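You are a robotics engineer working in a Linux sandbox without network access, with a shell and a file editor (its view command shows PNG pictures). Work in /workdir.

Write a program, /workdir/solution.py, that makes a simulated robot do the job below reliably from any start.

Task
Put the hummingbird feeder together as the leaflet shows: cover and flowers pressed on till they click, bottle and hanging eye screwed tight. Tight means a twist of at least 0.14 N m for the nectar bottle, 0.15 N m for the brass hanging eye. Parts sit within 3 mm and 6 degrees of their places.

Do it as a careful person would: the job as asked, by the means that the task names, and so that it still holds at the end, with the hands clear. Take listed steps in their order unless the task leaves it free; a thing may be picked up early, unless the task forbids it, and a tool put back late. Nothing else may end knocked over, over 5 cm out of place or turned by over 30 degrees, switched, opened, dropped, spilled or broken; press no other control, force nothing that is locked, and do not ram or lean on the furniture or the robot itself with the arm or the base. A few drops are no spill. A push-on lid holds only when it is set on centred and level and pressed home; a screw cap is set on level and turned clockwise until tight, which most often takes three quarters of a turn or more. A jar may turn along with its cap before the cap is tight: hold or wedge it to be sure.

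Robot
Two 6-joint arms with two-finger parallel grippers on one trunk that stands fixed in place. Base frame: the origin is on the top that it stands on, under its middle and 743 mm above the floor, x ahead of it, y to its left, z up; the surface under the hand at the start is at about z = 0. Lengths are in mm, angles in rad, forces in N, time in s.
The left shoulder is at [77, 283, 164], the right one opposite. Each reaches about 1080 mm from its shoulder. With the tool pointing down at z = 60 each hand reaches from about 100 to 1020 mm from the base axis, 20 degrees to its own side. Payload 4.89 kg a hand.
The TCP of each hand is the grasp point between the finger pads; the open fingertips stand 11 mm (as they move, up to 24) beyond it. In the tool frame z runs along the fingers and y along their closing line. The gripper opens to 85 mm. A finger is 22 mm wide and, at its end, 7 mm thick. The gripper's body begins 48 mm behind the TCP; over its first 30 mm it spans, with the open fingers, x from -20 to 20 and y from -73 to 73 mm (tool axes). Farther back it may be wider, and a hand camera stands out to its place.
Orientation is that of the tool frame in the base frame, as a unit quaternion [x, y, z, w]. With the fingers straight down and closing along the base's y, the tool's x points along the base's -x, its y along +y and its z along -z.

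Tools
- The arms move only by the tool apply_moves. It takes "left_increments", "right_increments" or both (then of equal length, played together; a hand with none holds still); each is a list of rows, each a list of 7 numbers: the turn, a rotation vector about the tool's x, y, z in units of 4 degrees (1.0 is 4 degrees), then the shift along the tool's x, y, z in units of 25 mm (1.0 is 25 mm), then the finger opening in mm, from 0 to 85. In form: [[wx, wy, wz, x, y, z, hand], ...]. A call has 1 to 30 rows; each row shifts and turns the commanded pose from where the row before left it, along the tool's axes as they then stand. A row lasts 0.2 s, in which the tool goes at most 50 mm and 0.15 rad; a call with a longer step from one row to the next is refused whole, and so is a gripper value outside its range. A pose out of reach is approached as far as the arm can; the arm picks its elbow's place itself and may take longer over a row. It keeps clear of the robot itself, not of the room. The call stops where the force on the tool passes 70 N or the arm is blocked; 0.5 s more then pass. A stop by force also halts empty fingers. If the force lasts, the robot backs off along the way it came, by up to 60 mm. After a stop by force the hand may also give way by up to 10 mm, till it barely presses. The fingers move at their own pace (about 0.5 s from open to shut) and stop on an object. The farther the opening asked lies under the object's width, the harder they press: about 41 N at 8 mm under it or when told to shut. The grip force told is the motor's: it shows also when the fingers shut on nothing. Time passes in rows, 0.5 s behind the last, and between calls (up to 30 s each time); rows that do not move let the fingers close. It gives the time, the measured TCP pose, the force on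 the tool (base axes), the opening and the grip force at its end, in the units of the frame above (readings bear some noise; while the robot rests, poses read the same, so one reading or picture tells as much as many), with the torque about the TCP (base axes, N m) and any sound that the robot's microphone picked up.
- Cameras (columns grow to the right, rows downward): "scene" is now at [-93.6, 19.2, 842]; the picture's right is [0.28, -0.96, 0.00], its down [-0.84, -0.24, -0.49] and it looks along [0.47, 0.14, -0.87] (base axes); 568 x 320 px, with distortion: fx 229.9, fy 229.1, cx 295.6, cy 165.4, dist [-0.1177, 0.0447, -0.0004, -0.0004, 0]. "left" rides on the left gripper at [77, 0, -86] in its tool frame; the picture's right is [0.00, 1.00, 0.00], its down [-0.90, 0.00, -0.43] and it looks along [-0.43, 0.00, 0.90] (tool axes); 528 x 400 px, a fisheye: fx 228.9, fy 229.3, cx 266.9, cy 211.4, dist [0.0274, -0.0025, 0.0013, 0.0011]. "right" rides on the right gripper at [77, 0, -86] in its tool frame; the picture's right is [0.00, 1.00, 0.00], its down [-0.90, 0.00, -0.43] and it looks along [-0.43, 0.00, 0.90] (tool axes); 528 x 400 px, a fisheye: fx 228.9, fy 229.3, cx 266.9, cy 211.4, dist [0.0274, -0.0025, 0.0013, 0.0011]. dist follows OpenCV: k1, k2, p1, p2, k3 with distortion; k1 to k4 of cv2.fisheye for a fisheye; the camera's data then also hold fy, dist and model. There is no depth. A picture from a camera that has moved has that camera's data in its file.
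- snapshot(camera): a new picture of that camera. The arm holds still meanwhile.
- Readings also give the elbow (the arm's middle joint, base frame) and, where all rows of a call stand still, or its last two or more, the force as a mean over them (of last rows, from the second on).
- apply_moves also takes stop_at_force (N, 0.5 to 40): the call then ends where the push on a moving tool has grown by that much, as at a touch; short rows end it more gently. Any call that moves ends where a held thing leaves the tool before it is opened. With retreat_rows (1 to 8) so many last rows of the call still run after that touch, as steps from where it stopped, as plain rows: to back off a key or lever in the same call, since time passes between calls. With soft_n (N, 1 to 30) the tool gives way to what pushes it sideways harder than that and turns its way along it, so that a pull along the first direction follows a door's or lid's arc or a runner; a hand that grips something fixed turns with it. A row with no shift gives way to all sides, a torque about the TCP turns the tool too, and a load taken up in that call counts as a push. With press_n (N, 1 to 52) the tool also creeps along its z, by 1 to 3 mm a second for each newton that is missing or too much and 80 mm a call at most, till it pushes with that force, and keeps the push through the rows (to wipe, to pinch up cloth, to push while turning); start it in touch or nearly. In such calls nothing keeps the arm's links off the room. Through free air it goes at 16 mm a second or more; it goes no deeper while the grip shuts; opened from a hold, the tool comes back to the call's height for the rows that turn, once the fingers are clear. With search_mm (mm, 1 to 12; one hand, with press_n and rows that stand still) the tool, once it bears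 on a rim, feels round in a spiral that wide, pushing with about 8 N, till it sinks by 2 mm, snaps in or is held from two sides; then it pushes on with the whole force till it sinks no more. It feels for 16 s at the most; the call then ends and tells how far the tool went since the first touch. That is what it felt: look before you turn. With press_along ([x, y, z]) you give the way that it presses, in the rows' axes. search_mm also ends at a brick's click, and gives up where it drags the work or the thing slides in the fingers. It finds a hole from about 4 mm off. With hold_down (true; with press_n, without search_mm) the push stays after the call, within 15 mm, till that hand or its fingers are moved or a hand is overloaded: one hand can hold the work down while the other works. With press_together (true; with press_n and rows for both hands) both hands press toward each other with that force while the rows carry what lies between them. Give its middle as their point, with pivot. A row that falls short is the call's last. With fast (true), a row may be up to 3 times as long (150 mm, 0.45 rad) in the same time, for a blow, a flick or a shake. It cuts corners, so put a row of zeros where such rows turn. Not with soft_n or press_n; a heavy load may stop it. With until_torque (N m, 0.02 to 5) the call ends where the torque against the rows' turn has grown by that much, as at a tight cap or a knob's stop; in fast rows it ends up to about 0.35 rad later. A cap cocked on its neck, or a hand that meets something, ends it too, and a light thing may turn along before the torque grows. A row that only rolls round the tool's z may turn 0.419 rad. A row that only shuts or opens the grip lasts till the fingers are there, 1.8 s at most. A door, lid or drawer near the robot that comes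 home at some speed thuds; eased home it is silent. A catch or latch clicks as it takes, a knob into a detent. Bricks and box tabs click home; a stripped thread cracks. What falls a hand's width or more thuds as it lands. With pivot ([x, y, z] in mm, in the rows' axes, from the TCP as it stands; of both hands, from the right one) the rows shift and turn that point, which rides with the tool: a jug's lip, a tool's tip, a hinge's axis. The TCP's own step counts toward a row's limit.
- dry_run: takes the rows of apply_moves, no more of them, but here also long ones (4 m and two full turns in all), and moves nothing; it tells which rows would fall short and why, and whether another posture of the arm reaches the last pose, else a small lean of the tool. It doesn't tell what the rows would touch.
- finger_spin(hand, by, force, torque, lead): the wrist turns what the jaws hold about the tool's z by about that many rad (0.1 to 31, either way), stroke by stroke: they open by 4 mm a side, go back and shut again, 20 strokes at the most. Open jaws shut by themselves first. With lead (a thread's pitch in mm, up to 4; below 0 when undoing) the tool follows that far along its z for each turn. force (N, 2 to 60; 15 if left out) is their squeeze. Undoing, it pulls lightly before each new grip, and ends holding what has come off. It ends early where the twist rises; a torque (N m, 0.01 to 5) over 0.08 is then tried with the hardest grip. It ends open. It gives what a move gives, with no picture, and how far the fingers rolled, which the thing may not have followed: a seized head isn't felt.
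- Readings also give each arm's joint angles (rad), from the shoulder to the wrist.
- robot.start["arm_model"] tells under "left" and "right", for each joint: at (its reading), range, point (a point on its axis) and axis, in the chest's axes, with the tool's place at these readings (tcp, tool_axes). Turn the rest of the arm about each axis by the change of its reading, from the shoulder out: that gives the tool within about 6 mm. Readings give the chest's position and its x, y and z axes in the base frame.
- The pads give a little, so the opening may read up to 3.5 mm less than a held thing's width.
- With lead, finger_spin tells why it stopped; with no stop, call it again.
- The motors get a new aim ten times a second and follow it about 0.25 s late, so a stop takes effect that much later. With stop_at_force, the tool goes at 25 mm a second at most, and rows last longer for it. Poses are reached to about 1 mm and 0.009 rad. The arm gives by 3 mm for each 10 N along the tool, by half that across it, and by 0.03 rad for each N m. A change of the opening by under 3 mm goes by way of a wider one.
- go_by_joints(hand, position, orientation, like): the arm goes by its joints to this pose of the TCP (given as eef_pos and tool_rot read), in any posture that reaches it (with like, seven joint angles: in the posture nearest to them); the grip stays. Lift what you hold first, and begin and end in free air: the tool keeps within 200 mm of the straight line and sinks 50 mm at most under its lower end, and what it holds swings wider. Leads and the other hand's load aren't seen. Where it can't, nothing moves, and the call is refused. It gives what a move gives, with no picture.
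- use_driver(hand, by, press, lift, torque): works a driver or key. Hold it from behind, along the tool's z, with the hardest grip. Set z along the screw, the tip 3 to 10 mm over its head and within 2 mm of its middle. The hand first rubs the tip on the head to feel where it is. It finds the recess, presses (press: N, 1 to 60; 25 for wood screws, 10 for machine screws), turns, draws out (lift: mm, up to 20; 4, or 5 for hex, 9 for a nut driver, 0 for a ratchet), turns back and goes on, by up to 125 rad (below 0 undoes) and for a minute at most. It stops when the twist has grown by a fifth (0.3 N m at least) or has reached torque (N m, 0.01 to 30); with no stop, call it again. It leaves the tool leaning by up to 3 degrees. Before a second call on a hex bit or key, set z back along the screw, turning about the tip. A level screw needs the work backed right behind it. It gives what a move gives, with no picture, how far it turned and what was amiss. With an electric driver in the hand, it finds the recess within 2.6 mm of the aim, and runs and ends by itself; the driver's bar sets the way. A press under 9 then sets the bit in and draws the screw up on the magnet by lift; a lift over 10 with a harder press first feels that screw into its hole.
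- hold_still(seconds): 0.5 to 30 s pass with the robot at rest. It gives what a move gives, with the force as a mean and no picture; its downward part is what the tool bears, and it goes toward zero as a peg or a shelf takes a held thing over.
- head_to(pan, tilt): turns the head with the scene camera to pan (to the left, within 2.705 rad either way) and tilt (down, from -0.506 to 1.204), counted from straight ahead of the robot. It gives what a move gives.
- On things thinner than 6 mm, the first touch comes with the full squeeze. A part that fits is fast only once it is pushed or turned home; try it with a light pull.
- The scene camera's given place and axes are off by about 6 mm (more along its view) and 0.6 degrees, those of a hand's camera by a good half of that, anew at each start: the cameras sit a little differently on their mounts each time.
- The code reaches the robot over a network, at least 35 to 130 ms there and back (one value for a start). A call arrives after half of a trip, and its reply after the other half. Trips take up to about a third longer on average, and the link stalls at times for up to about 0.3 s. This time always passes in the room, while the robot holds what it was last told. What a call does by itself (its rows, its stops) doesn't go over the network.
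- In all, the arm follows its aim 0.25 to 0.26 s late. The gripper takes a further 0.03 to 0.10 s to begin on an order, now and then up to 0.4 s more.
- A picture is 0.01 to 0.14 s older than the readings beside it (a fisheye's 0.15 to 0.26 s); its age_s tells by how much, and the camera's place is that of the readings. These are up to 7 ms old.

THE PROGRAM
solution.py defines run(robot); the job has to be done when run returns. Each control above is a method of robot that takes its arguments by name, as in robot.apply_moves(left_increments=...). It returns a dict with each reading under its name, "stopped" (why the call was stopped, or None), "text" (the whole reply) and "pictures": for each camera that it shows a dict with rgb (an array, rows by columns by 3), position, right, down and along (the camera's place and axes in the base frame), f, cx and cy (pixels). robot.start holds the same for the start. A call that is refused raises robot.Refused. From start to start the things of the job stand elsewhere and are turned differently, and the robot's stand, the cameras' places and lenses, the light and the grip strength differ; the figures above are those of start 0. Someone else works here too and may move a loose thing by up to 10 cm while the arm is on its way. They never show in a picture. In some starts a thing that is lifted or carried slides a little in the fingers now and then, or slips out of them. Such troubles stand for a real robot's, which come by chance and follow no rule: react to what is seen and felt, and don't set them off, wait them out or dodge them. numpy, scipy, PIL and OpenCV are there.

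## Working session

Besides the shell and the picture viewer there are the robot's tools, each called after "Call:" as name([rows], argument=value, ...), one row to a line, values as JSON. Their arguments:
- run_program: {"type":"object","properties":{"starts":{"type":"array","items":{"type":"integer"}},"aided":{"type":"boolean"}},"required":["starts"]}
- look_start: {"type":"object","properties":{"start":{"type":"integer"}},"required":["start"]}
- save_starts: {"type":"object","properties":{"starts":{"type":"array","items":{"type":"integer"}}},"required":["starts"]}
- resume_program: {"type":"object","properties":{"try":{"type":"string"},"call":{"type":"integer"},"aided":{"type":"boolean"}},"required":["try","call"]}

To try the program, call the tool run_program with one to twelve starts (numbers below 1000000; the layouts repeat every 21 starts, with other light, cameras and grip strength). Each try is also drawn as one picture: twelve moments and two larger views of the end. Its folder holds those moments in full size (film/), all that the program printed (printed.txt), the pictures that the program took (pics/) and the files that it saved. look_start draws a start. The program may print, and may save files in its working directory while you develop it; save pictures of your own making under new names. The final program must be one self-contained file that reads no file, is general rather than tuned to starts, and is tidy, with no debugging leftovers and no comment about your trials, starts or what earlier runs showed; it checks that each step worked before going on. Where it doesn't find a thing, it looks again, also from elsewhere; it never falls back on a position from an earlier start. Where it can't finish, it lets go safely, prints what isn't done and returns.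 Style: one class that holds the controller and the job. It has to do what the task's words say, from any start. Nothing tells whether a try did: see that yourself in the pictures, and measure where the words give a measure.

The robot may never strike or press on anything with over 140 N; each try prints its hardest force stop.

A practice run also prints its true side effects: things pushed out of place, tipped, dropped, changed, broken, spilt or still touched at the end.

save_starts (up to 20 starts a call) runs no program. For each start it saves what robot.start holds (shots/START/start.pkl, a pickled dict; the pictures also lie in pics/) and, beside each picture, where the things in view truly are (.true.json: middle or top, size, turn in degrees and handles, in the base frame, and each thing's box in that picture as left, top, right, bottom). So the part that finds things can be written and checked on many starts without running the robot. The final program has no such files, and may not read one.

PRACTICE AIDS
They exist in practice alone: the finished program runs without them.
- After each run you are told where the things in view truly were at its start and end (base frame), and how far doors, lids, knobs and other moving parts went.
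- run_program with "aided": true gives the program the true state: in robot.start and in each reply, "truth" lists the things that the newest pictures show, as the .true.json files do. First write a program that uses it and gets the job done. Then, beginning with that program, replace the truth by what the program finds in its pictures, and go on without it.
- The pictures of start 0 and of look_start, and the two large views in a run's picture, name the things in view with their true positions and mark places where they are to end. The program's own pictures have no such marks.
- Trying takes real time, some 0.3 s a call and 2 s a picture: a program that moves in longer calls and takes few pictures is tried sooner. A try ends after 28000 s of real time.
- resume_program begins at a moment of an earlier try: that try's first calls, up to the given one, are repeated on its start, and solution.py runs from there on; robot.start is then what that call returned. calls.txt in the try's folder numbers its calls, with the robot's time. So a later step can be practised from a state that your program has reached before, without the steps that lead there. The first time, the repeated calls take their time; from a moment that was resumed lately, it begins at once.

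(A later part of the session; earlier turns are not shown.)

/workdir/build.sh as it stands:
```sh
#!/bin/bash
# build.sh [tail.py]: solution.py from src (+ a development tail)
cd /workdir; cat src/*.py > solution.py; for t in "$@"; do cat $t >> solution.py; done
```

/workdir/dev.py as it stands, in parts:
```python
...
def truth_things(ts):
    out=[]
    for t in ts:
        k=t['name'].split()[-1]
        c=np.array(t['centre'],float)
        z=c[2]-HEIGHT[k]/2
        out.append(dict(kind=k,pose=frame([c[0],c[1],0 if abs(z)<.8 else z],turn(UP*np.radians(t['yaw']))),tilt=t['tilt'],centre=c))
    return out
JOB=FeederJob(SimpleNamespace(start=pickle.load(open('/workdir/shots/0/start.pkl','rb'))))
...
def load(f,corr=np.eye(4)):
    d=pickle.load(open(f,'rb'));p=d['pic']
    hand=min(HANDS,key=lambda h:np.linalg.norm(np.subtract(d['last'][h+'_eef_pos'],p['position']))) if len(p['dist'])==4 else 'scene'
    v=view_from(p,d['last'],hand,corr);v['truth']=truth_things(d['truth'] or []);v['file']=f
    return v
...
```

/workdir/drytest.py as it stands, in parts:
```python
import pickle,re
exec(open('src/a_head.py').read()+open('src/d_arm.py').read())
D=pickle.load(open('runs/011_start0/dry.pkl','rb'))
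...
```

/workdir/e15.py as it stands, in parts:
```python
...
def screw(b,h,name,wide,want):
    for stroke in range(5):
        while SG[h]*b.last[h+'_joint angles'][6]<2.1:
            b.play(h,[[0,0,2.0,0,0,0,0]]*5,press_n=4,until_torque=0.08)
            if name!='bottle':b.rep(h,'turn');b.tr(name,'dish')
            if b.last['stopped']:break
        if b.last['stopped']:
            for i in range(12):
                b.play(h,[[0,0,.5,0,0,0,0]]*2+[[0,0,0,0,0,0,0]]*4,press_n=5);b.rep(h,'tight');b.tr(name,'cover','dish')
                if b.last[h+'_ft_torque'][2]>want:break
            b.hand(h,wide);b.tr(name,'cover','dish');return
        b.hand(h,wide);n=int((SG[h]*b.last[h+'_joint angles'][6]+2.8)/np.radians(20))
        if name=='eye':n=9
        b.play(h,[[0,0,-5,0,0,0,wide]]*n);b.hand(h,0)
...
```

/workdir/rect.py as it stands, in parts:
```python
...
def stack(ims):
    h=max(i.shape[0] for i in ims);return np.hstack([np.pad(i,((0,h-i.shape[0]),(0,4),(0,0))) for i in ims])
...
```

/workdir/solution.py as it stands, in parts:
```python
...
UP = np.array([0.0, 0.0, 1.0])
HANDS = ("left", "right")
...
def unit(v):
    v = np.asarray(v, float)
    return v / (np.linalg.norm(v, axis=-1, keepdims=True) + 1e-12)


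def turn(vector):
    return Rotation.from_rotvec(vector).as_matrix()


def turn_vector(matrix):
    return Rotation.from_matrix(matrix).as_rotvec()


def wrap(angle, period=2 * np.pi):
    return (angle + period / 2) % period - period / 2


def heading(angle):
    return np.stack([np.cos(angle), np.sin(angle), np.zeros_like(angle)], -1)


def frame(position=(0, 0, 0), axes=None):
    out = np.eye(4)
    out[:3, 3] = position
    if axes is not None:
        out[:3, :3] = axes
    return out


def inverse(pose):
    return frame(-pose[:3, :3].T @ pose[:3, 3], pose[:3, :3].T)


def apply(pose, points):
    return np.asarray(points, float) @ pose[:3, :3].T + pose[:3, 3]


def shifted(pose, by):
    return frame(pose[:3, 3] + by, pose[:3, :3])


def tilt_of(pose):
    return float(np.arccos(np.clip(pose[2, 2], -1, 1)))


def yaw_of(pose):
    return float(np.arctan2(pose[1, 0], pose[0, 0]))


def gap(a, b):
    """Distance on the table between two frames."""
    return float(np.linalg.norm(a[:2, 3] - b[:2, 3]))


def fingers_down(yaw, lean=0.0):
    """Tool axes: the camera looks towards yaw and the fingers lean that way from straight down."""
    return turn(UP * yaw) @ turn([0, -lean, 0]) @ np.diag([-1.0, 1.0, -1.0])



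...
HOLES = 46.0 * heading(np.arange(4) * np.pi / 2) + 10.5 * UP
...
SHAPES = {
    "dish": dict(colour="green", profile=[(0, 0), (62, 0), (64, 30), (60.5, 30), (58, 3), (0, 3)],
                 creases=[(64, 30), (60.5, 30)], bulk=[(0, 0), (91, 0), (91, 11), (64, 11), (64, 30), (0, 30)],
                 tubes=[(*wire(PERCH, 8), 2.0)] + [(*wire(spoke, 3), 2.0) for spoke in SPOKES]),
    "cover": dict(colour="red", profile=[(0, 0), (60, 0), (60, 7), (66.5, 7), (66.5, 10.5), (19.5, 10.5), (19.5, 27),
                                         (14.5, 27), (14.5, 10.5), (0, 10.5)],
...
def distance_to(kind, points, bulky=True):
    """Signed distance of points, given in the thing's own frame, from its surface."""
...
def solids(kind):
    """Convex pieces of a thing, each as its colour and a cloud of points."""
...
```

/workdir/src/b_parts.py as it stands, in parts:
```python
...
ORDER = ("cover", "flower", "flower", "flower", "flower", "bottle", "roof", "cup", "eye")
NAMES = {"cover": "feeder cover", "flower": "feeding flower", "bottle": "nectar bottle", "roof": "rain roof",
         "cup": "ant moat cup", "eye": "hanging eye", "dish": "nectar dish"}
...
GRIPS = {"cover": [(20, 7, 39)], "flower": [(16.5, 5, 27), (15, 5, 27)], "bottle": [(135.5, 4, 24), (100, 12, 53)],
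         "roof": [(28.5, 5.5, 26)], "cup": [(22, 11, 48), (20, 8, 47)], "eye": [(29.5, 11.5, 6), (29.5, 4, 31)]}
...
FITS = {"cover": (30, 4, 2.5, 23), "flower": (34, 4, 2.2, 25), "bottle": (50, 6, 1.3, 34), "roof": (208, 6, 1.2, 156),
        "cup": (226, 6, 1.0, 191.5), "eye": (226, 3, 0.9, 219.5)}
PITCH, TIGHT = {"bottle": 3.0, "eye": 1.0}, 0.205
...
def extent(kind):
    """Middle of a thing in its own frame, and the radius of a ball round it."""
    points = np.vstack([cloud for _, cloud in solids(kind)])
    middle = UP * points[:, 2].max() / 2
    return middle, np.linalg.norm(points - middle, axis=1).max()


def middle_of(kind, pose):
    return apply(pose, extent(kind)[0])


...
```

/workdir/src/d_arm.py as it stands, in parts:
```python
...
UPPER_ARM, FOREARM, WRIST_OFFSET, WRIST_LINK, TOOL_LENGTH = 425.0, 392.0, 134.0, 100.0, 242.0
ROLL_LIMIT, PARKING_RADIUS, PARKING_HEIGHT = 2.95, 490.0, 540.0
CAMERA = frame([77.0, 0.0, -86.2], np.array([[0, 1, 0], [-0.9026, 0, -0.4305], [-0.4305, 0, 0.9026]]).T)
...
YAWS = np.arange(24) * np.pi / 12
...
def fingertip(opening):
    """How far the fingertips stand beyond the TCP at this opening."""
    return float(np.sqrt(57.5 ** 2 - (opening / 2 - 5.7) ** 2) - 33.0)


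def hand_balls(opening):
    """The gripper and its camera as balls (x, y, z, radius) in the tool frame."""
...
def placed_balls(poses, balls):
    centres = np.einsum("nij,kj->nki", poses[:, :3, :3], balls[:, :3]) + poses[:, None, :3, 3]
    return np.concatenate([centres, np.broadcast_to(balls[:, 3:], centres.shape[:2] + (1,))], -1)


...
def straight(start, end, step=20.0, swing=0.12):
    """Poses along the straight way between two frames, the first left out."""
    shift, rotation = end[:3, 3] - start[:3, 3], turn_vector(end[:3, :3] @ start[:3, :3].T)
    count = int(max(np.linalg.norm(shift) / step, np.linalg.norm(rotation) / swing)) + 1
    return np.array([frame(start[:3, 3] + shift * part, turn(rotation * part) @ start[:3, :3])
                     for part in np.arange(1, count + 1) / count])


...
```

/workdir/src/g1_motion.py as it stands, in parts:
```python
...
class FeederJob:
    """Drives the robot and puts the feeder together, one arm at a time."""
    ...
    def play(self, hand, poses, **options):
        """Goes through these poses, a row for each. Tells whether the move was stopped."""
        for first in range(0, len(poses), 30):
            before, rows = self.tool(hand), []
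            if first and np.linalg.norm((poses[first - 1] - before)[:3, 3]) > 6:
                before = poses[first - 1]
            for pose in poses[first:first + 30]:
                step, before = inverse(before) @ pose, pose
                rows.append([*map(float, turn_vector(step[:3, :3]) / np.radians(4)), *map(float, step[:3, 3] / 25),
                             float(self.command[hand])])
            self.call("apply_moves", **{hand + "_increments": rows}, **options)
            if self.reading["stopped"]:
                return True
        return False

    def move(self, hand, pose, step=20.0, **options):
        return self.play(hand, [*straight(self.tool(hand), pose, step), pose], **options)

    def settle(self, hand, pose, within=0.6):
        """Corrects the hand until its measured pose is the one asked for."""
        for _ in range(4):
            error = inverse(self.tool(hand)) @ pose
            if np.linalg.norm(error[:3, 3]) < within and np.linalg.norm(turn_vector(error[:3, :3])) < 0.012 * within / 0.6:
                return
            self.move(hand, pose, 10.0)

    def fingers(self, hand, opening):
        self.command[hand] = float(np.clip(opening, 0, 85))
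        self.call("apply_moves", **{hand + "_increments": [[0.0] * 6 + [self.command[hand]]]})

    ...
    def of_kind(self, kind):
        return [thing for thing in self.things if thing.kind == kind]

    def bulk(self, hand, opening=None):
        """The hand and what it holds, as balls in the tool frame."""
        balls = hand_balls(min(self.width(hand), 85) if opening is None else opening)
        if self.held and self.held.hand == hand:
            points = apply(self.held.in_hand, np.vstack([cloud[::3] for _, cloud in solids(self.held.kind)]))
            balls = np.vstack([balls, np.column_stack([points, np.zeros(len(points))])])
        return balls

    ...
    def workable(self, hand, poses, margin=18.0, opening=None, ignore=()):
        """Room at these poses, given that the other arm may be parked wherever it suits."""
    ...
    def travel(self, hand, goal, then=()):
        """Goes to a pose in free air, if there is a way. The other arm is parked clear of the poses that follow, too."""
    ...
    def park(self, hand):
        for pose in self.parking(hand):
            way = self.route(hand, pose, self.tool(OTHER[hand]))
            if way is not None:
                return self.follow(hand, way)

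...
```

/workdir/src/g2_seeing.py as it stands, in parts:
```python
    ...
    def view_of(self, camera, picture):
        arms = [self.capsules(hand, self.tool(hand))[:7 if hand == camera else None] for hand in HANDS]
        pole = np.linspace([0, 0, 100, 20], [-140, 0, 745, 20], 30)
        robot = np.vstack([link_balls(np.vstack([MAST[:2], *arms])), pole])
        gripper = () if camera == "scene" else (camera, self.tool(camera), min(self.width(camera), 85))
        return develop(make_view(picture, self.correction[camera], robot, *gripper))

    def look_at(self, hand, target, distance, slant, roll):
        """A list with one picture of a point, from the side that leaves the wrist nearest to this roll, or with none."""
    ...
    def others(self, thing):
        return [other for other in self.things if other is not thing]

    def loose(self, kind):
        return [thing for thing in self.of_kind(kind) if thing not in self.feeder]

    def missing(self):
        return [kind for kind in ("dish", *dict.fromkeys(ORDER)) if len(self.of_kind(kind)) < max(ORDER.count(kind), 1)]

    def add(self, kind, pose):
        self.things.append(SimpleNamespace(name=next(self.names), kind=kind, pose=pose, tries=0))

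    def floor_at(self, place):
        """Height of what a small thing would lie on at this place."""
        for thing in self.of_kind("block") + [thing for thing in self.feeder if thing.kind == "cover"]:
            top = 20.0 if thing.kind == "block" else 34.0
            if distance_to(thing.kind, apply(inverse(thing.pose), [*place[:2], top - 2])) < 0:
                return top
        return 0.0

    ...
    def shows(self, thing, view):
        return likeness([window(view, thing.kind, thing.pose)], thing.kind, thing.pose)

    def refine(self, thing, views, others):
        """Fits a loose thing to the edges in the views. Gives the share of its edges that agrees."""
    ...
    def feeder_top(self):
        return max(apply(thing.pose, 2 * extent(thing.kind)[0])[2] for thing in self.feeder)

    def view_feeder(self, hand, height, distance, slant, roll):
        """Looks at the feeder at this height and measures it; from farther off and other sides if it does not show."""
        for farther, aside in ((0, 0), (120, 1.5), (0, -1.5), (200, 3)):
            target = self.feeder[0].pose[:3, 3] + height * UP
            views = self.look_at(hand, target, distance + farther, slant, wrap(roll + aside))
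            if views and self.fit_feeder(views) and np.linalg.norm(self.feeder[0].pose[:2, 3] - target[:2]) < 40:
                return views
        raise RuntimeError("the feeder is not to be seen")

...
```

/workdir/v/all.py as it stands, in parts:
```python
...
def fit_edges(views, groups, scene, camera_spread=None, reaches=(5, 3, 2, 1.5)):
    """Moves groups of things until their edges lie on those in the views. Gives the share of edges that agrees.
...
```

```bash
cd /workdir; python3 - <<'E'
p='src/g1_motion.py';s=open(p).read()
s=s.replace('''        """The hand and what it holds, as balls in the tool frame."""
        balls = hand_balls(min(self.width(hand), 85) if opening is None else opening)
        if self.held and self.held.hand == hand:''','''        """The hand and what it holds, or else the bare hand at this opening, as balls in the tool frame."""
        balls = hand_balls(opening or min(self.width(hand), 85))
        if self.held and self.held.hand == hand and not opening:''')
s=s.replace('''    def fingers(self, hand, opening):
''','''    def back_off(self, hand, by=HOVER):
        self.move(hand, self.tool(hand) @ frame(-by * UP), 12.0)

    def fingers(self, hand, opening):
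''')
open(p,'w').write(s)
p='src/d_arm.py';s=open(p).read()
s=s.replace("ROLL_LIMIT, PARKING_RADIUS, PARKING_HEIGHT = 2.95, 490.0, 540.0","ROLL_LIMIT, PARKING_RADIUS, PARKING_HEIGHT, HOVER = 2.95, 490.0, 540.0, 75.0")
open(p,'w').write(s)
p='src/g2_seeing.py';s=open(p).read()
s=s.replace("pose=pose, tries=0))","pose=pose, tries=0, fast=kind == \"dish\"))")
open(p,'w').write(s)
E
cat > src/g3_handling.py <<'E'

    # ------------------------------------------------------------ picking up and putting down

    def grasps(self, part, lean):
        """Tool poses that hold a part, leaning this far from the best way, with a cost for each, and the part's width."""
        tilt, bearing = tilt_of(part.pose), np.arctan2(part.pose[1, 2], part.pose[0, 2])
        height, deepest, width = GRIPS[part.kind][-1 if tilt > 0.3 else 0]
        point, leans = apply(part.pose, height * UP), {lean, -lean}
        lowest = point[2] - deepest if tilt <= 0.3 else self.floor_at(point) + 1.8
        if tilt <= 0.3:
            stances = itertools.product(yaw_of(part.pose) + YAWS[::12] if part.kind == "eye" else YAWS, leans)
        elif tilt > 2.6:
            stances = itertools.product(YAWS, (0.75 - lean, lean - 0.75))
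        else:
            stances = [(bearing + np.pi * (way > 0), way * tilt / 2 + more) for way in (-1, 1) for more in leans]
        poses, costs = [], []
        for (yaw, slope), side in itertools.product(stances, (0, -4, 4, -7, 7)):
            axes = fingers_down(yaw, slope)
            corner = 11 * abs(axes[2, 0]) + side * axes[2, 0]
            depth = min(deepest, (point[2] - lowest - corner) / np.cos(slope))
            if depth > -1 and abs(slope) < 1.1 and (slope or not side or part.kind not in PITCH):
                poses.append(frame(point - axes @ [side, 0, fingertip(width) - depth], axes))
                costs.append(0.3 * abs(side) + 0.6 * (deepest - depth))
        return np.reshape(poses, (-1, 4, 4)), np.array(costs), width

    def best_grasp(self, part, hands):
        """The hand, pose, opening and width of the roomiest grasp among those that lean least, or None."""
        for lean in (0.0, 0.2, 0.4, 0.6):
            poses, costs, width = self.grasps(part, lean)
            options = []
            for hand, extra in itertools.product(hands, (15, 9)) if len(poses) else ():
                opening = max(width, 27 * (part.kind == "eye")) + extra
                ways = (poses[:, None] @ np.array([frame(-back * UP) for back in (0, 15, 40, HOVER)])).reshape(-1, 4, 4)
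                room = self.workable(hand, ways, 1.0, opening, [part]).reshape(-1, 4).min(1)
                balls = placed_balls(ways, hand_balls(opening))
                own = (distance_to(part.kind, apply(inverse(part.pose), balls[..., :3])) - balls[..., 3]).reshape(len(poses), -1)
                cost = costs - np.minimum(room, 6) + 0.5 * abs(self.roll(hand, poses) - self.roll(hand)) - 0.2 * extra
                cost += 0.5 * abs(self.roll(hand, poses)) + 3 * hands.index(hand)
                options += [(cost[k], hand, poses[k], opening, width) for k in np.nonzero((room >= 0) & (own.min(1) > -0.5))[0]]
            if options:
                return min(options, key=lambda option: option[0])[1:]
        return None

    def find(self, part):
        """Chooses a hand for a loose part and finds the part with its camera. Gives the hand and its view."""
        hands = sorted(HANDS, key=lambda hand: (hand not in self.calibrated, hand == "left"))
        choice = self.best_grasp(part, hands)
        hand = choice[0] if choice else min(HANDS, key=lambda hand: abs(np.linalg.norm(part.pose[:3, 3] - self.shoulder[hand]) - 550))
        self.calibrate(hand)
        middle, size = middle_of(part.kind, part.pose), extent(part.kind)[1]
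        roll = 1.3 * (part.tries % 3 - 1) * bool(part.tries)
        for distance, slant, aside, reach in ((165 + size, 0.8, 0, 60), (300 + size, 0.5, 0.9, 170), (380 + size, 0.45, -1.5, 400)):
            views = self.look_at(hand, middle, distance, slant, roll + aside)
            if views and self.recognise(part, views, reach):
                return hand, views
        self.survey()
        raise RuntimeError(f"the {NAMES[part.kind]} had to be searched for")

    def hover(self, part):
        """Brings an open hand over a loose part, measuring it until the grasp stands firm. Gives that grasp."""
        hand, views = self.find(part)
        for number in range(5):
            choice = self.best_grasp(part, [hand])
            if choice is None:
                raise RuntimeError(f"no room to grip the {NAMES[part.kind]}")
            _, grasp, opening, _ = choice
            above = grasp @ frame(-HOVER * UP)
            change = inverse(self.tool(hand)) @ above
            if abs(self.command[hand] - opening) > 1:
                self.fingers(hand, opening)
            if number and np.linalg.norm(change[:3, 3]) < 12 and np.linalg.norm(turn_vector(change[:3, :3])) < 0.6:
                self.move(hand, above)
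                return choice
            if not self.travel(hand, above, [grasp]):
                raise RuntimeError(f"no way to the {NAMES[part.kind]}")
            view = self.look(hand)
            views = (views[:1] if self.shows(part, view) > 0.25 else []) + [view]
            if not self.recognise(part, views, 30 if len(views) > 1 else 150):
                raise RuntimeError(f"the {NAMES[part.kind]} is no longer where it was")
            for block in self.of_kind("block"):
                if distance_to("block", apply(inverse(block.pose), part.pose[:3, 3])) < 60:
                    self.refine(block, views, self.others(block))
        raise RuntimeError(f"the {NAMES[part.kind]} does not show clearly")

    def grip(self, part, hand, grasp, opening, width):
        """Goes in from the hovering pose and shuts the fingers on a part."""
        for back, step, within in ((20, 8.0, 0.8), (0, 4.0, 0.5)):
            if self.move(hand, grasp @ frame(-back * UP), step, stop_at_force=4.0):
                self.back_off(hand)
                raise RuntimeError(f"the fingers met something on the way to the {NAMES[part.kind]}")
            self.settle(hand, grasp @ frame(-back * UP), within)
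        self.fingers(hand, 0)
        if not width - 4 < self.width(hand) < width + 3.5:
            self.fingers(hand, opening)
            self.back_off(hand)
            raise RuntimeError(f"the fingers did not shut on the {NAMES[part.kind]}")
        part.hand, part.width, part.opening, self.held = hand, self.width(hand), opening, part
        part.grip = GRIPS[part.kind][-1 if tilt_of(part.pose) > 0.3 else 0][0] * UP
        self.square(part)

    def square(self, part):
        """Notes how a part sits in the hand, given that the pads have centred it and lined it up."""
        pose = inverse(self.tool(part.hand)) @ part.pose
        axes = turn(np.cross(pose[:3, 2], unit(pose[:3, 2] * [1, 0, 1]))) @ pose[:3, :3]
        part.in_hand = frame(apply(pose, part.grip) * [1, 0, 1] - axes @ part.grip, axes)

    def carried(self):
        """Pose of the held part. Raises an error if it has left the fingers."""
        part = self.held
        if self.width(part.hand) < part.width - 3.5:
            self.held = None
            raise RuntimeError(f"the {NAMES[part.kind]} slipped out of the fingers")
        part.pose = self.tool(part.hand) @ part.in_hand
        return part.pose

    def fit_held(self, view):
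        """Measures how the held part sits in the hand, as it may have slid."""
        part = self.held
        pivot = frame(apply(self.carried(), part.grip), view["tool"][:3, :3])
        fit_edges([view], [([part], pivot, [0.7, 0.4, 2.5, 0.01, 0.04, 0.01])], [], reaches=(8, 5, 3, 2, 1.5))
        part.in_hand = inverse(view["tool"]) @ part.pose

    def lift(self, by):
        self.move(self.held.hand, shifted(self.tool(self.held.hand), by * UP), 6.0)
        self.carried()

    def lower(self, pose, force, step):
        """Lowers the held part towards a pose until it bears on something. Gives the pose it has then."""
        part = self.held
        self.play(part.hand, straight(self.tool(part.hand), pose @ inverse(part.in_hand), step), stop_at_force=force)
        return self.carried()

    def let_go(self):
        part, self.held = self.held, None
        self.fingers(part.hand, part.opening)
        self.back_off(part.hand)

    def put_down(self):
        """Sets the held part on a free spot near the feeder, upright or as near to it as the hand can turn it."""
        part, hand = self.held, self.held.hand
        self.fit_held(self.look(hand))
        lean = np.arctan2(-part.in_hand[0, 2], -part.in_hand[2, 2])
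        lean = lean if abs(lean) < 1.15 else 0.8 * np.sign(lean)
        middle, size = extent(part.kind)
        spots = np.vstack([self.feeder[0].pose[:3, 3] + radius * heading(YAWS) for radius in (150, 185, 220)])
        space = np.min([distance_to(thing.kind, apply(inverse(thing.pose), spots + 12 * UP)) for thing in self.others(part)], 0)
        space = np.minimum(space, np.linalg.norm(spots, axis=1) - 110) - min(size, 72)
        cost = np.linalg.norm(spots - part.pose[:3, 3], axis=1) - 6 * np.minimum(space, 55)
        for spot in spots[[k for k in np.argsort(cost) if space[k] > 12]]:
            poses = []
            for yaw in YAWS:
                axes = fingers_down(yaw, lean) @ part.in_hand[:3, :3]
                lowest = min((cloud @ axes[2]).min() for _, cloud in solids(part.kind))
                poses.append(frame([*(spot - axes @ middle)[:2], -lowest], axes))
            tools = np.array(poses) @ inverse(part.in_hand)
            raised = [tools + frame(8 * UP) - np.eye(4), tools + frame(40 * UP) - np.eye(4), tools @ frame(-HOVER * UP)]
            room = np.min([self.workable(hand, each, 3.0, part.opening) for each in raised], axis=0)
            for k in [k for k in np.argsort(abs(self.roll(hand, tools) - self.roll(hand))) if room[k] >= 0][:3]:
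                if self.travel(hand, raised[1][k], [tools[k]]):
                    self.move(hand, raised[0][k], 8.0, stop_at_force=4.0)
                    self.settle(hand, raised[0][k])
                    self.lower(shifted(poses[k], -5 * UP), 2.5, 0.7)
                    return self.let_go()
        raise RuntimeError(f"no free spot for the {NAMES[part.kind]}")

    def fetch(self, kind):
        """Ends with a part of this kind hanging straight in the fingers. Sets it down first if it cannot be held so."""
        if not self.loose(kind):
            self.survey()
        if not self.loose(kind):
            raise RuntimeError(f"no {NAMES[kind]} was found")
        part = min(self.loose(kind), key=lambda part: (part.tries, gap(part.pose, self.feeder[0].pose)))
        try:
            for _ in range(5):
                self.grip(part, *self.hover(part))
                self.lift(25 + self.floor_at(part.pose[:3, 3]))
                if part.in_hand[2, 2] < -0.99 and tilt_of(part.pose) < 0.15:
                    return part
                self.put_down()
        finally:
            part.tries += 1
        raise RuntimeError(f"the {NAMES[kind]} does not stay upright")
E
cat > src/g4_job.py <<'E'

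    # ------------------------------------------------------------ putting parts on

    def seats(self, kind):
        """Poses in which a part of this kind is home on the feeder as it now stands."""
        base, places, spins = self.feeder[:2][-1].pose, [np.zeros(3)], YAWS[::6] if kind == "cover" else YAWS
        if kind == "flower":
            filled = [thing.pose[:3, 3] for thing in self.feeder if thing.kind == "flower"]
            places = [hole for hole in HOLES if all(np.linalg.norm(apply(base, hole) - flower) > 25 for flower in filled)]
        elif kind in ("roof", "cup", "eye"):
            places = [apply(inverse(base) @ self.of_kind("bottle")[0].pose, 192 * UP)]
        return np.array([frame([*apply(base, place)[:2], FITS[kind][3]], turn(UP * (yaw_of(base) + spin)))
                         for place in places for spin in spins])

    def bring(self, part):
        """Carries the held part to the feeder, measures both, and holds the part over its seat. Gives that seat."""
        hand, (rim, _, _, home) = part.hand, FITS[part.kind]
        aside = 45 + max(radius for radius, _ in SHAPES[part.kind]["profile"])
        for number in range(4):
            tools = self.seats(part.kind) @ inverse(part.in_hand)
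            clear = self.feeder_top() + 22 - home
            rise = max(clear, self.feeder_top() + 0.9 * aside - tools[0, 2, 3]) + 50 * number
            lookouts = (tools + frame(rise * UP) - np.eye(4)) @ frame([-aside, 0, 0])
            room = np.minimum(self.workable(hand, tools, 0.5, part.width + 8), self.workable(hand, lookouts))
            cost = abs(self.roll(hand, tools) - (2.6 if part.kind in PITCH else self.roll(hand) / 2)) - np.minimum(room, 1.0)
            for k in [k for k in np.argsort(cost) if room[k] >= 0][:6]:
                if self.travel(hand, lookouts[k], [tools[k]]):
                    break
            else:
                raise RuntimeError(f"no way to the feeder with the {NAMES[part.kind]}")
            view = self.look(hand)
            self.fit_held(view)
            if self.fit_feeder([view]):
                seat = self.seats(part.kind)[k]
                tool = seat @ inverse(part.in_hand)
                if gap(tool, tools[k]) < 30 and np.linalg.norm(turn_vector(tool[:3, :3] @ tools[k][:3, :3].T)) < 0.35:
                    self.move(hand, shifted(tool, clear * UP), 15.0)
                    self.carried()
                    return seat
        raise RuntimeError("the feeder is not to be seen")

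    def hold_at(self, pose):
        """Brings the held part's foot over the place of this pose."""
        part = self.held
        for _ in range(3):
            error = (pose - self.carried())[:3, 3]
            if np.linalg.norm(error * [1, 1, 0.3]) < 0.4:
                return
            self.move(part.hand, pose @ inverse(part.in_hand), 6.0, stop_at_force=4.0)

    def feel_in(self, part, seat):
        """Taps the held part on the likeliest spots round its seat until it sinks in."""
        rim, sink, capture, home = FITS[part.kind]
        spots = np.stack(np.meshgrid(*[np.arange(-4, 4.1, 0.25)] * 2), -1).reshape(-1, 2)
        prior = (1 + (spots ** 2).sum(1) / 2.5) ** -3
        catches = np.exp(-(np.linalg.norm(spots[:, None] - spots, axis=-1) / capture) ** 4)
        taps, start = [], rim + 8
        for _ in range(24):
            rim = max([rim] + [height for _, height in taps])
            belief = prior.copy()
            for spot, height in taps:
                caught = np.exp(-(np.linalg.norm(spots - spot, axis=1) / capture) ** 4)
                belief *= 0.01 + caught if height < rim - 0.6 * sink else 1 - 0.85 * caught
            aim = shifted(seat, [*spots[np.argmax(catches @ belief)], -home])
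            self.hold_at(shifted(aim, start * UP))
            pose = self.lower(shifted(self.carried(), (rim - sink - 2.5 - part.pose[2, 3]) * UP), 2.5, 0.8)
            if pose[2, 3] < rim - 0.6 * sink:
                return
            taps.append(((pose - seat)[:2, 3], pose[2, 3]))
            start = max(height for _, height in taps) + 2.5
            self.lift(start - pose[2, 3])
        raise RuntimeError(f"the {NAMES[part.kind]} does not go in")

    def clicked(self):
        """Tells whether the last thing heard of the snap joints was one of them taking."""
        return [sound for sound in self.sounds if sound in ("snap", "click", "pop")][-1:] in (["snap"], ["click"])

    def press(self, part):
        """Pushes the held part down to its seat, harder each time until it clicks if it is to click."""
        home, clicks = FITS[part.kind][3], part.kind in ("cover", "flower")
        for force in (4.0, 6.0, 8.0, 11.0):
            if self.carried()[2, 3] > home + 8:
                self.lower(shifted(part.pose, (home + 5 - part.pose[2, 3]) * UP), 3.0, 2.5)
            self.lower(shifted(part.pose, (home - 6 - part.pose[2, 3]) * UP), force, 0.5)
            if part.pose[2, 3] < home + 2.5 and (self.clicked() or not clicks):
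                return True
            self.lift(1.0)
        return not clicks

    def twist(self, part, angle, step, press, **options):
        """Turns the held part clockwise about its own axis while pressing on it. Gives the torque against that."""
        tool, axis = self.tool(part.hand), frame(apply(self.carried(), part.grip))
        angles = np.linspace(0, angle, int(abs(angle) / step) + 2)[1:31]
        poses = [axis @ frame(axes=turn(-UP * each)) @ inverse(axis) @ tool for each in angles]
        self.play(part.hand, (poses + poses[-1:] * 2)[:30], press_n=press, **options)
        self.carried()
        return self.reading[part.hand + "_ft_torque"][2]

    def wind_back(self, part):
        """Lets go of a part that is being screwed on, turns the wrist back and grips it again."""
        hand, tool, axis = part.hand, self.tool(part.hand), frame(apply(self.carried(), part.grip))
        back = np.pi if part.kind == "eye" else 2.7 - self.roll(hand)
        self.fingers(hand, 40)
        count = int(back / 0.3) + 1
        self.call("apply_moves", **{hand + "_increments": [[0, 0, -np.degrees(back) / 4 / count, 0, 0, 0, 40]] * count})
        self.settle(hand, axis @ frame(axes=turn(UP * back)) @ inverse(axis) @ tool, 0.5)
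        self.fingers(hand, 0)
        self.square(part)

    def screw(self, part):
        """Turns the held part until it is tight, stroke by stroke. Tells whether it got tight at the right depth."""
        hand, home, torque, press, turned = part.hand, FITS[part.kind][3], 0.0, 5.0, 0.0
        for _ in range(80):
            before = self.roll(hand)
            if before < -2.45:
                self.wind_back(part)
                continue
            if torque < 0.08:
                torque = self.twist(part, before + 2.7, 0.12, 4.0, until_torque=0.08)
                torque = max(torque, 0.08 * bool(self.reading["stopped"]))
            else:
                torque = self.twist(part, np.clip((TIGHT + 0.02 - torque) / 0.6, 0.05, 0.15), 0.04, press)
                press = min(press + 0.7, 12.0)
            turned += before - self.roll(hand)
            if torque > TIGHT - 0.02:
                torque = np.mean([torque] + [self.twist(part, 0.0, 1.0, press) for _ in range(3)])
                if torque > TIGHT:
                    return part.pose[2, 3] < home + 2.5
            if turned > 2 * np.pi * (2 + 6 / PITCH[part.kind]):
                break
        return False

    def inspect(self, part, hand):
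        """Looks whether a part is on the feeder, and at the right height."""
        home = FITS[part.kind][3]
        seat = min(self.seats(part.kind), key=lambda seat: gap(seat, part.pose))
        part.pose = frame(seat[:3, 3], turn(UP * yaw_of(part.pose)))
        self.feeder.append(part)
        for roll in (self.roll(hand) / 2, 2.0, -2.0):
            views = self.view_feeder(hand, middle_of(part.kind, part.pose)[2], 170 + extent(part.kind)[1], 0.8, roll)
            if self.shows(part, views[0]) > 0.25:
                trial = SimpleNamespace(kind=part.kind, pose=part.pose)
                agreement = fit_edges(views, [([trial], frame(seat[:3, 3]), [0.2, 0.2, 3, 0, 0, 0])], self.others(part))
                if agreement > 0.3 and abs(trial.pose[2, 3] - home) < 2.0:
                    return True
        self.feeder.remove(part)
        return False

    def mount(self, kind):
        part = self.fetch(kind)
        seat = self.bring(part)
        self.sounds = []
        self.feel_in(part, seat)
        fast = self.screw(part) if kind in PITCH else self.press(part)
        if "pop" in self.sounds and not self.clicked():
            self.lower(shifted(part.pose, -5 * UP), 8.0, 0.5)
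        part.opening = part.width + 8 if kind == "flower" else part.opening
        self.let_go()
        if not (self.inspect(part, part.hand) and fast):
            raise RuntimeError(f"the {NAMES[kind]} is not home")

    def recover(self):
        """Leaves the hands empty and free after a step that went wrong."""
        if self.held:
            try:
                self.lift(max(self.feeder_top() + 20 - self.carried()[2, 3], 0) * (gap(self.held.pose, self.feeder[0].pose) < 60))
                self.put_down()
            except RuntimeError as trouble:
                print(trouble)
        if self.held:
            self.let_go()

    def assemble(self):
        self.survey()
        for number, kind in enumerate(ORDER):
            for _ in range(7):
                try:
                    self.mount(kind)
                    break
                except (RuntimeError, self.robot.Refused) as trouble:
                    print(f"Trying again: {trouble}")
                    self.recover()
            else:
                raise RuntimeError("still to go on: " + ", ".join(NAMES[kind] for kind in ORDER[number:]))

    def run(self):
        try:
            self.assemble()
            print("The feeder is put together.")
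        except (RuntimeError, self.robot.Refused) as trouble:
            print(f"Not done: {trouble}")
        for hand in HANDS:
            self.park(hand)


def run(robot):
    FeederJob(robot).run()
E
cat > x2.py <<'E'


import pickle,time,traceback
np.set_printoptions(precision=1,suppress=True,linewidth=200)
SAVE=True
def f1(v): return '('+' '.join(f'{x:.1f}' for x in np.ravel(v))+')'
class Dev(FeederJob):
    n=0;truth=[];calls=0;t0=time.time()
    def log(self,*a): print(f"{self.reading['t']:.0f}s c{self.calls} p{self.n}",*a)
    def call(self,control,**kw):
        self.calls+=1
        super().call(control,**kw)
        h=re.findall(r"heard: (.*)", self.reading["text"])
        if h:self.log('HEARD',h)
        if self.reading['stopped'] and 'as much as' not in self.reading['stopped'] and 'until_torque' not in kw:self.log('STOP',self.reading['stopped'][:150])
    def look(self,c):
        self.calls+=1
        r=self.robot.snapshot(camera=c);self.n+=1;self.truth=r.get('truth') or []
        v=self.view_of(c,r['pictures'][c]);v['n']=self.n
        if SAVE:pickle.dump({'pic':r['pictures'][c],'last':{k:v for k,v in self.reading.items() if k!='pictures'},'truth':self.truth,'corr':self.correction[c],'hand':c,
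          'things':[(t.kind,t.pose,t in self.feeder,t is self.held) for t in self.things],'in_hand':self.held.in_hand if self.held else None},open(f'{self.n:03d}.pkl','wb'))
        return v
    def err(self,t):
        T=[x for x in self.truth if x['name'].endswith(t.kind)]
        if not T:return ''
        m=t.pose[:3,3] if t.kind=='leaflet' else middle_of(t.kind,t.pose);x=min(T,key=lambda x:np.linalg.norm(m-x['centre']))
        return f"err{f1(m-x['centre'])} t{x['tilt']}"+(f" dyaw{np.degrees(wrap(yaw_of(t.pose)-np.radians(x['yaw']),np.pi/2)):.0f}" if t.kind in('cover','dish','eye') else '')
    def survey(self):
        super().survey();self.log('SURVEY',self.missing(),' '.join(f"{t.kind[:3]}({t.pose[0,3]:.0f},{t.pose[1,3]:.0f}"+(f" y{np.degrees(yaw_of(t.pose)):.0f})" if t.kind=='leaflet' else ')') for t in self.things))
    def recognise(self,part,views,reach=150.):
        b=part.pose;r=super().recognise(part,views,reach)
        self.log(' rec',part.kind,len(views),r,f1(part.pose[:3,3]),f'tilt{np.degrees(tilt_of(part.pose)):.0f} moved{gap(b,part.pose):.1f}',self.err(part));return r
    def fit_feeder(self,views):
        b=self.feeder[0].pose;r=super().fit_feeder(views)
        self.log(' feeder',r,f1(self.feeder[0].pose[:2,3]),f'moved{gap(b,self.feeder[0].pose):.1f}',self.err(self.feeder[:2][-1]),*[f'rod{f1(apply(t.pose,192*UP)[:2])}' for t in self.feeder if t.kind=='bottle']);return r
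    def calibrate(self,hand):
        if hand not in self.calibrated:
            super().calibrate(hand);C=self.correction[hand];self.log('CAL',hand,f1(C[:3,3]),f1(np.degrees(turn_vector(C[:3,:3]))*10),self.err(self.feeder[0]))
    def grip(self,part,hand,grasp,opening,width):
        super().grip(part,hand,grasp,opening,width)
        self.log('GRIP',part.kind,hand,f'w{self.width(hand)} lean{np.degrees(np.pi-tilt_of(grasp)):.0f} roll{self.roll(hand):.1f}',f1(apply(part.in_hand,part.grip)))
    def fit_held(self,view):
        p=self.held;b=p.in_hand;super().fit_held(view)
        self.log(' held',p.kind,'shift',f1(apply(p.in_hand,p.grip)-apply(b,p.grip)),'deg',f1(np.degrees(turn_vector(p.in_hand[:3,:3]@b[:3,:3].T))),self.err(p))
    def lower(self,pose,force,step):
        r=super().lower(pose,force,step);h=self.held.hand
        self.log('  low',f'f{force}',f1(r[:3,3]),'stop' if self.reading['stopped'] else '',f1(self.reading[h+'_wrist_force']));return r
    def feel_in(self,part,seat):
        self.log('FEEL',part.kind,f1(seat[:3,3]));super().feel_in(part,seat)
    def twist(self,part,angle,step,press,**kw):
        r=super().twist(part,angle,step,press,**kw)
        self.log('  tw',f'{angle:.2f} roll{self.roll(part.hand):.2f} T{r:.2f}',f1(part.pose[:3,3]),f1(self.reading[part.hand+'_wrist_force']),'stop' if self.reading['stopped'] else '');return r
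    def put_down(self):
        p=self.held;super().put_down();self.log('PUT',p.kind,f1(p.pose[:3,3]),f'tilt{np.degrees(tilt_of(p.pose)):.0f}')
    def inspect(self,part,hand):
        r=super().inspect(part,hand);self.log('INSPECT',part.kind,r,self.err(part),f'real{time.time()-self.t0:.0f}');return r
def run(robot):
    Dev(robot).run()
E
./build.sh x2.py; python3 -c "import ast;ast.parse(open('solution.py').read())"; wc solution.py
cat > t11.py <<'E'
exec(open('/workdir/dev.py').read())
# grasp feasibility on all layouts, from truth
for s in range(21):
    th={}
    for ss in (s,s+21):
      for f in glob.glob(f'/workdir/shots/{ss}/pics/*.true.json'):
        for t in json.load(open(f))['things']: th[(t['name'],tuple(np.round(np.array(t['centre'][:2])/12)))]=t
    JOB.things=[]
    for t in truth_things(th.values()):
        if all(gap(o.pose,t['pose'])>9 or o.kind!=t['kind'] for o in JOB.things):JOB.add(t['kind'],t['pose'])
    if not JOB.of_kind('leaflet'):JOB.add('leaflet',frame([-300,-400,0],turn(UP*2.4)) if s in(14,15,18) else frame([630,400,0],turn(UP*-1.57)))
    JOB.feeder=JOB.of_kind('dish');out=f'{s}:';t0=time.time()
    for t in JOB.things:
        if t.kind in GRIPS:
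            c=JOB.best_grasp(t,['right','left'])
            out+=f" {t.kind[:2]}"+('-NONE' if c is None else c[0][0].upper()+(f"{np.degrees(np.pi-tilt_of(c[1])):.0f}" if tilt_of(c[1])<3.1 else '')+('n' if c[2]-c[3]==9 else ''))
    print(out,f'{time.time()-t0:.1f}s')
E
python3 t11.py
```

```text
 1505 10088 84740 solution.py
0: roR11 cuR coR flR flR flL flR boR eyR 16.9s
1: roL cuR coR flR flR flR flR boR eyL 13.9s
2: roL cuR23 coR flR flR flR flR boR eyR 17.3s
3: roL cuR coR flR flR flR flR11 boR eyR 14.3s
4: roR11 cuR coR flR23 flL flR23 flL boR eyR 20.2s
5: roL cuR11 coR flR flR flR flR boR ey-NONE 14.3s
6: roL11 cuR coR flR flR flR flR boR eyR 16.3s
7: roL cuR23 coR flR flR flR flR boR eyL 19.8s
8: roL cuR coR flL flR flR flR boR eyR11 12.9s
9: roL cuR11 coR flR flR flR flR boR eyR 16.4s
10: roL cuR coR11 flR flR flR flR boR eyR 16.2s
11: roL cuR23 coR flR flR flR flR boR eyR 16.5s
12: roL cuL coR flR flR flR flR boR eyR 15.3s
13: roL cuR23 coR flR flR flR flR boR eyL 18.8s
14: roR cuL coR flR flR flR flR boR eyL23 14.7s
15: roR cuR coR flR flR flR flR boR eyR34 15.8s
16: roL11 cuR coR flR flR flR flR boR eyR11 17.4s
17: roL11 cuR coR flR flR flR flR boR eyL 16.5s
18: roR cuR coR flR flR flR flR boR eyR 13.5s
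19: roL cuR23 coR flR flR flR flR boR eyL 17.6s
20: roL cuR coR flR flR flR flR boR eyR 14.0s
```

Call:
run_program(starts=[0], aided=true)

```text
start 0: the program ran to its end; ended at 662 s after 305 calls; force stops 1, the hardest at 70 N; side effects: none; picture: runs/022_start0/film.png
truly, at the start (base frame, mm): nectar dish middle [300.0, 100.0, 15.0], turned -178.0 degrees; copper rain roof middle [276.0, 480.0, 18.0], turned -10.0 degrees; ant moat cup middle [151.0, 200.0, 14.0], turned -59.0 degrees; feeder cover middle [296.0, 287.0, 14.0], turned -81.0 degrees; feeding flower middle [166.0, 84.0, 10.0], turned 171.0 degrees; feeding flower middle [379.0, -200.0, 10.0], turned -152.0 degrees; feeding flower middle [211.0, -217.0, 10.0], turned 135.0 degrees; feeding flower middle [172.0, 0.0, 10.0], turned 2.0 degrees; nectar bottle middle [524.0, -2.0, 96.0], turned 149.0 degrees; brass hanging eye middle [452.0, 306.0, 23.0], turned 78.0 degrees; leaflet middle [613.0, 370.0, 133.0], turned -98.0 degrees; drying block middle [305.0, -115.0, 10.0], turned -90.0 degrees
truly, at the end (base frame, mm): nectar dish middle [499.0, 143.0, 15.0], turned -106.0 degrees; copper rain roof middle [276.0, 480.0, 18.0], turned -10.0 degrees; ant moat cup middle [151.0, 200.0, 14.0], turned -59.0 degrees; feeder cover middle [499.0, 144.0, 37.0], turned -16.0 degrees; feeding flower middle [512.0, 188.0, 36.0], turned -98.0 degrees; feeding flower middle [487.0, 100.0, 37.0], turned -16.0 degrees; feeding flower middle [544.0, 131.0, 36.0], turned 126.0 degrees; feeding flower middle [455.0, 156.0, 36.0], turned 30.0 degrees; nectar bottle middle [524.0, -2.0, 96.0], turned 149.0 degrees; brass hanging eye middle [452.0, 306.0, 23.0], turned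 78.0 degrees
7.8) tilt0 moved6.1 err(0.7 -1.9 2.1) t0
554s c254 p54  rec flower 2 True (294.3 60.1 33.1) tilt51 moved13.1 err(-2.7 1.9 3.6) t0
560s c256 p55  rec flower 2 True (300.5 64.7 32.3) tilt51 moved7.8 err(-0.9 3.9 2.7) t0
565s c258 p56  rec flower 2 True (291.4 54.9 32.7) tilt51 moved13.4 err(-3.7 0.2 3.1) t0
571s c261 p57  rec flower 2 True (297.8 63.7 32.5) tilt51 moved10.9 err(-1.7 3.6 3.0) t0
Trying again: the feeding flower does not show clearly
576s c263 p58  rec flower 1 True (265.5 96.7 36.3) tilt51 moved46.1 err(1.6 -1.1 6.7) t0
Trying again: no room to grip the feeding flower
582s c265 p59  rec flower 1 True (251.6 102.2 32.7) tilt0 moved15.0 err(-4.4 4.2 7.0) t0
588s c268 p60  rec flower 2 True (255.6 97.5 26.6) tilt0 moved6.2 err(-0.3 -0.5 0.8) t0
602s c276 p60 GRIP flower right w27.6 lean0 roll-1.8 (-7.2 0.0 19.7)
608s c279 p61  held flower shift (0.0 0.1 1.4) deg (-0.0 -0.2 -0.0) err(-0.2 0.1 -0.7) t0
608s c279 p61  feeder False (302.0 99.1) moved0.0 err(-89.0 -27.9 -45.6) t0 dyaw-44
611s c281 p62  held flower shift (0.0 0.1 0.5) deg (-0.0 -0.2 -0.0) err(0.3 0.7 -0.3) t2
611s c281 p62  feeder False (302.0 99.1) moved0.0 err(-66.0 -42.9 -95.6) t2 dyaw33
614s c283 p63  held flower shift (0.0 0.1 0.7) deg (-0.0 -0.2 0.0) err(0.6 0.6 -1.4) t2
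614s c283 p63  feeder False (302.0 99.1) moved0.0 err(-70.0 -42.9 -146.6) t2 dyaw33
618s c285 p64  held flower shift (0.1 0.0 0.3) deg (-0.0 -0.6 -0.0) err(0.7 1.4 -1.9) t3
618s c285 p64  feeder False (302.0 99.1) moved0.0 err(-68.0 -43.9 -194.6) t3 dyaw33
Trying again: the feeder is not to be seen
620s c287 p65  held flower shift (0.0 -0.0 0.2) deg (-0.0 -0.2 -0.0) err(0.7 1.4 -2.1) t3
626s c290 p65 HEARD ['pop']
627s c291 p65 HEARD ['snap']
627s c291 p65 STOP stopped in row 3 (right hand): the force on the tool passed its limit at 70 N (the readings are from after the stop); the commanded pose is now the me
631s c294 p65 HEARD ['pop']
631s c294 p65   low f2.5 (488.6 101.3 18.9) stop (0.4 0.0 -0.7)
635s c296 p65 PUT flower (488.6 101.3 18.9) tilt1
639s c298 p66  rec flower 1 True (517.8 125.5 12.3) tilt87 moved37.9 err(-36.0 -2.3 -23.2) t0
645s c300 p67  rec flower 1 True (519.2 117.2 12.3) tilt87 moved8.4 err(-23.5 -3.7 -23.2) t0
Trying again: no room to grip the feeding flower
655s c303 p68  rec flower 1 True (517.4 78.9 12.3) tilt87 moved38.3 err(30.0 -10.9 -24.2) t0
Trying again: no room to grip the feeding flower
Not done: still to go on: feeding flower, nectar bottle, rain roof, ant moat cup, hanging eye
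```

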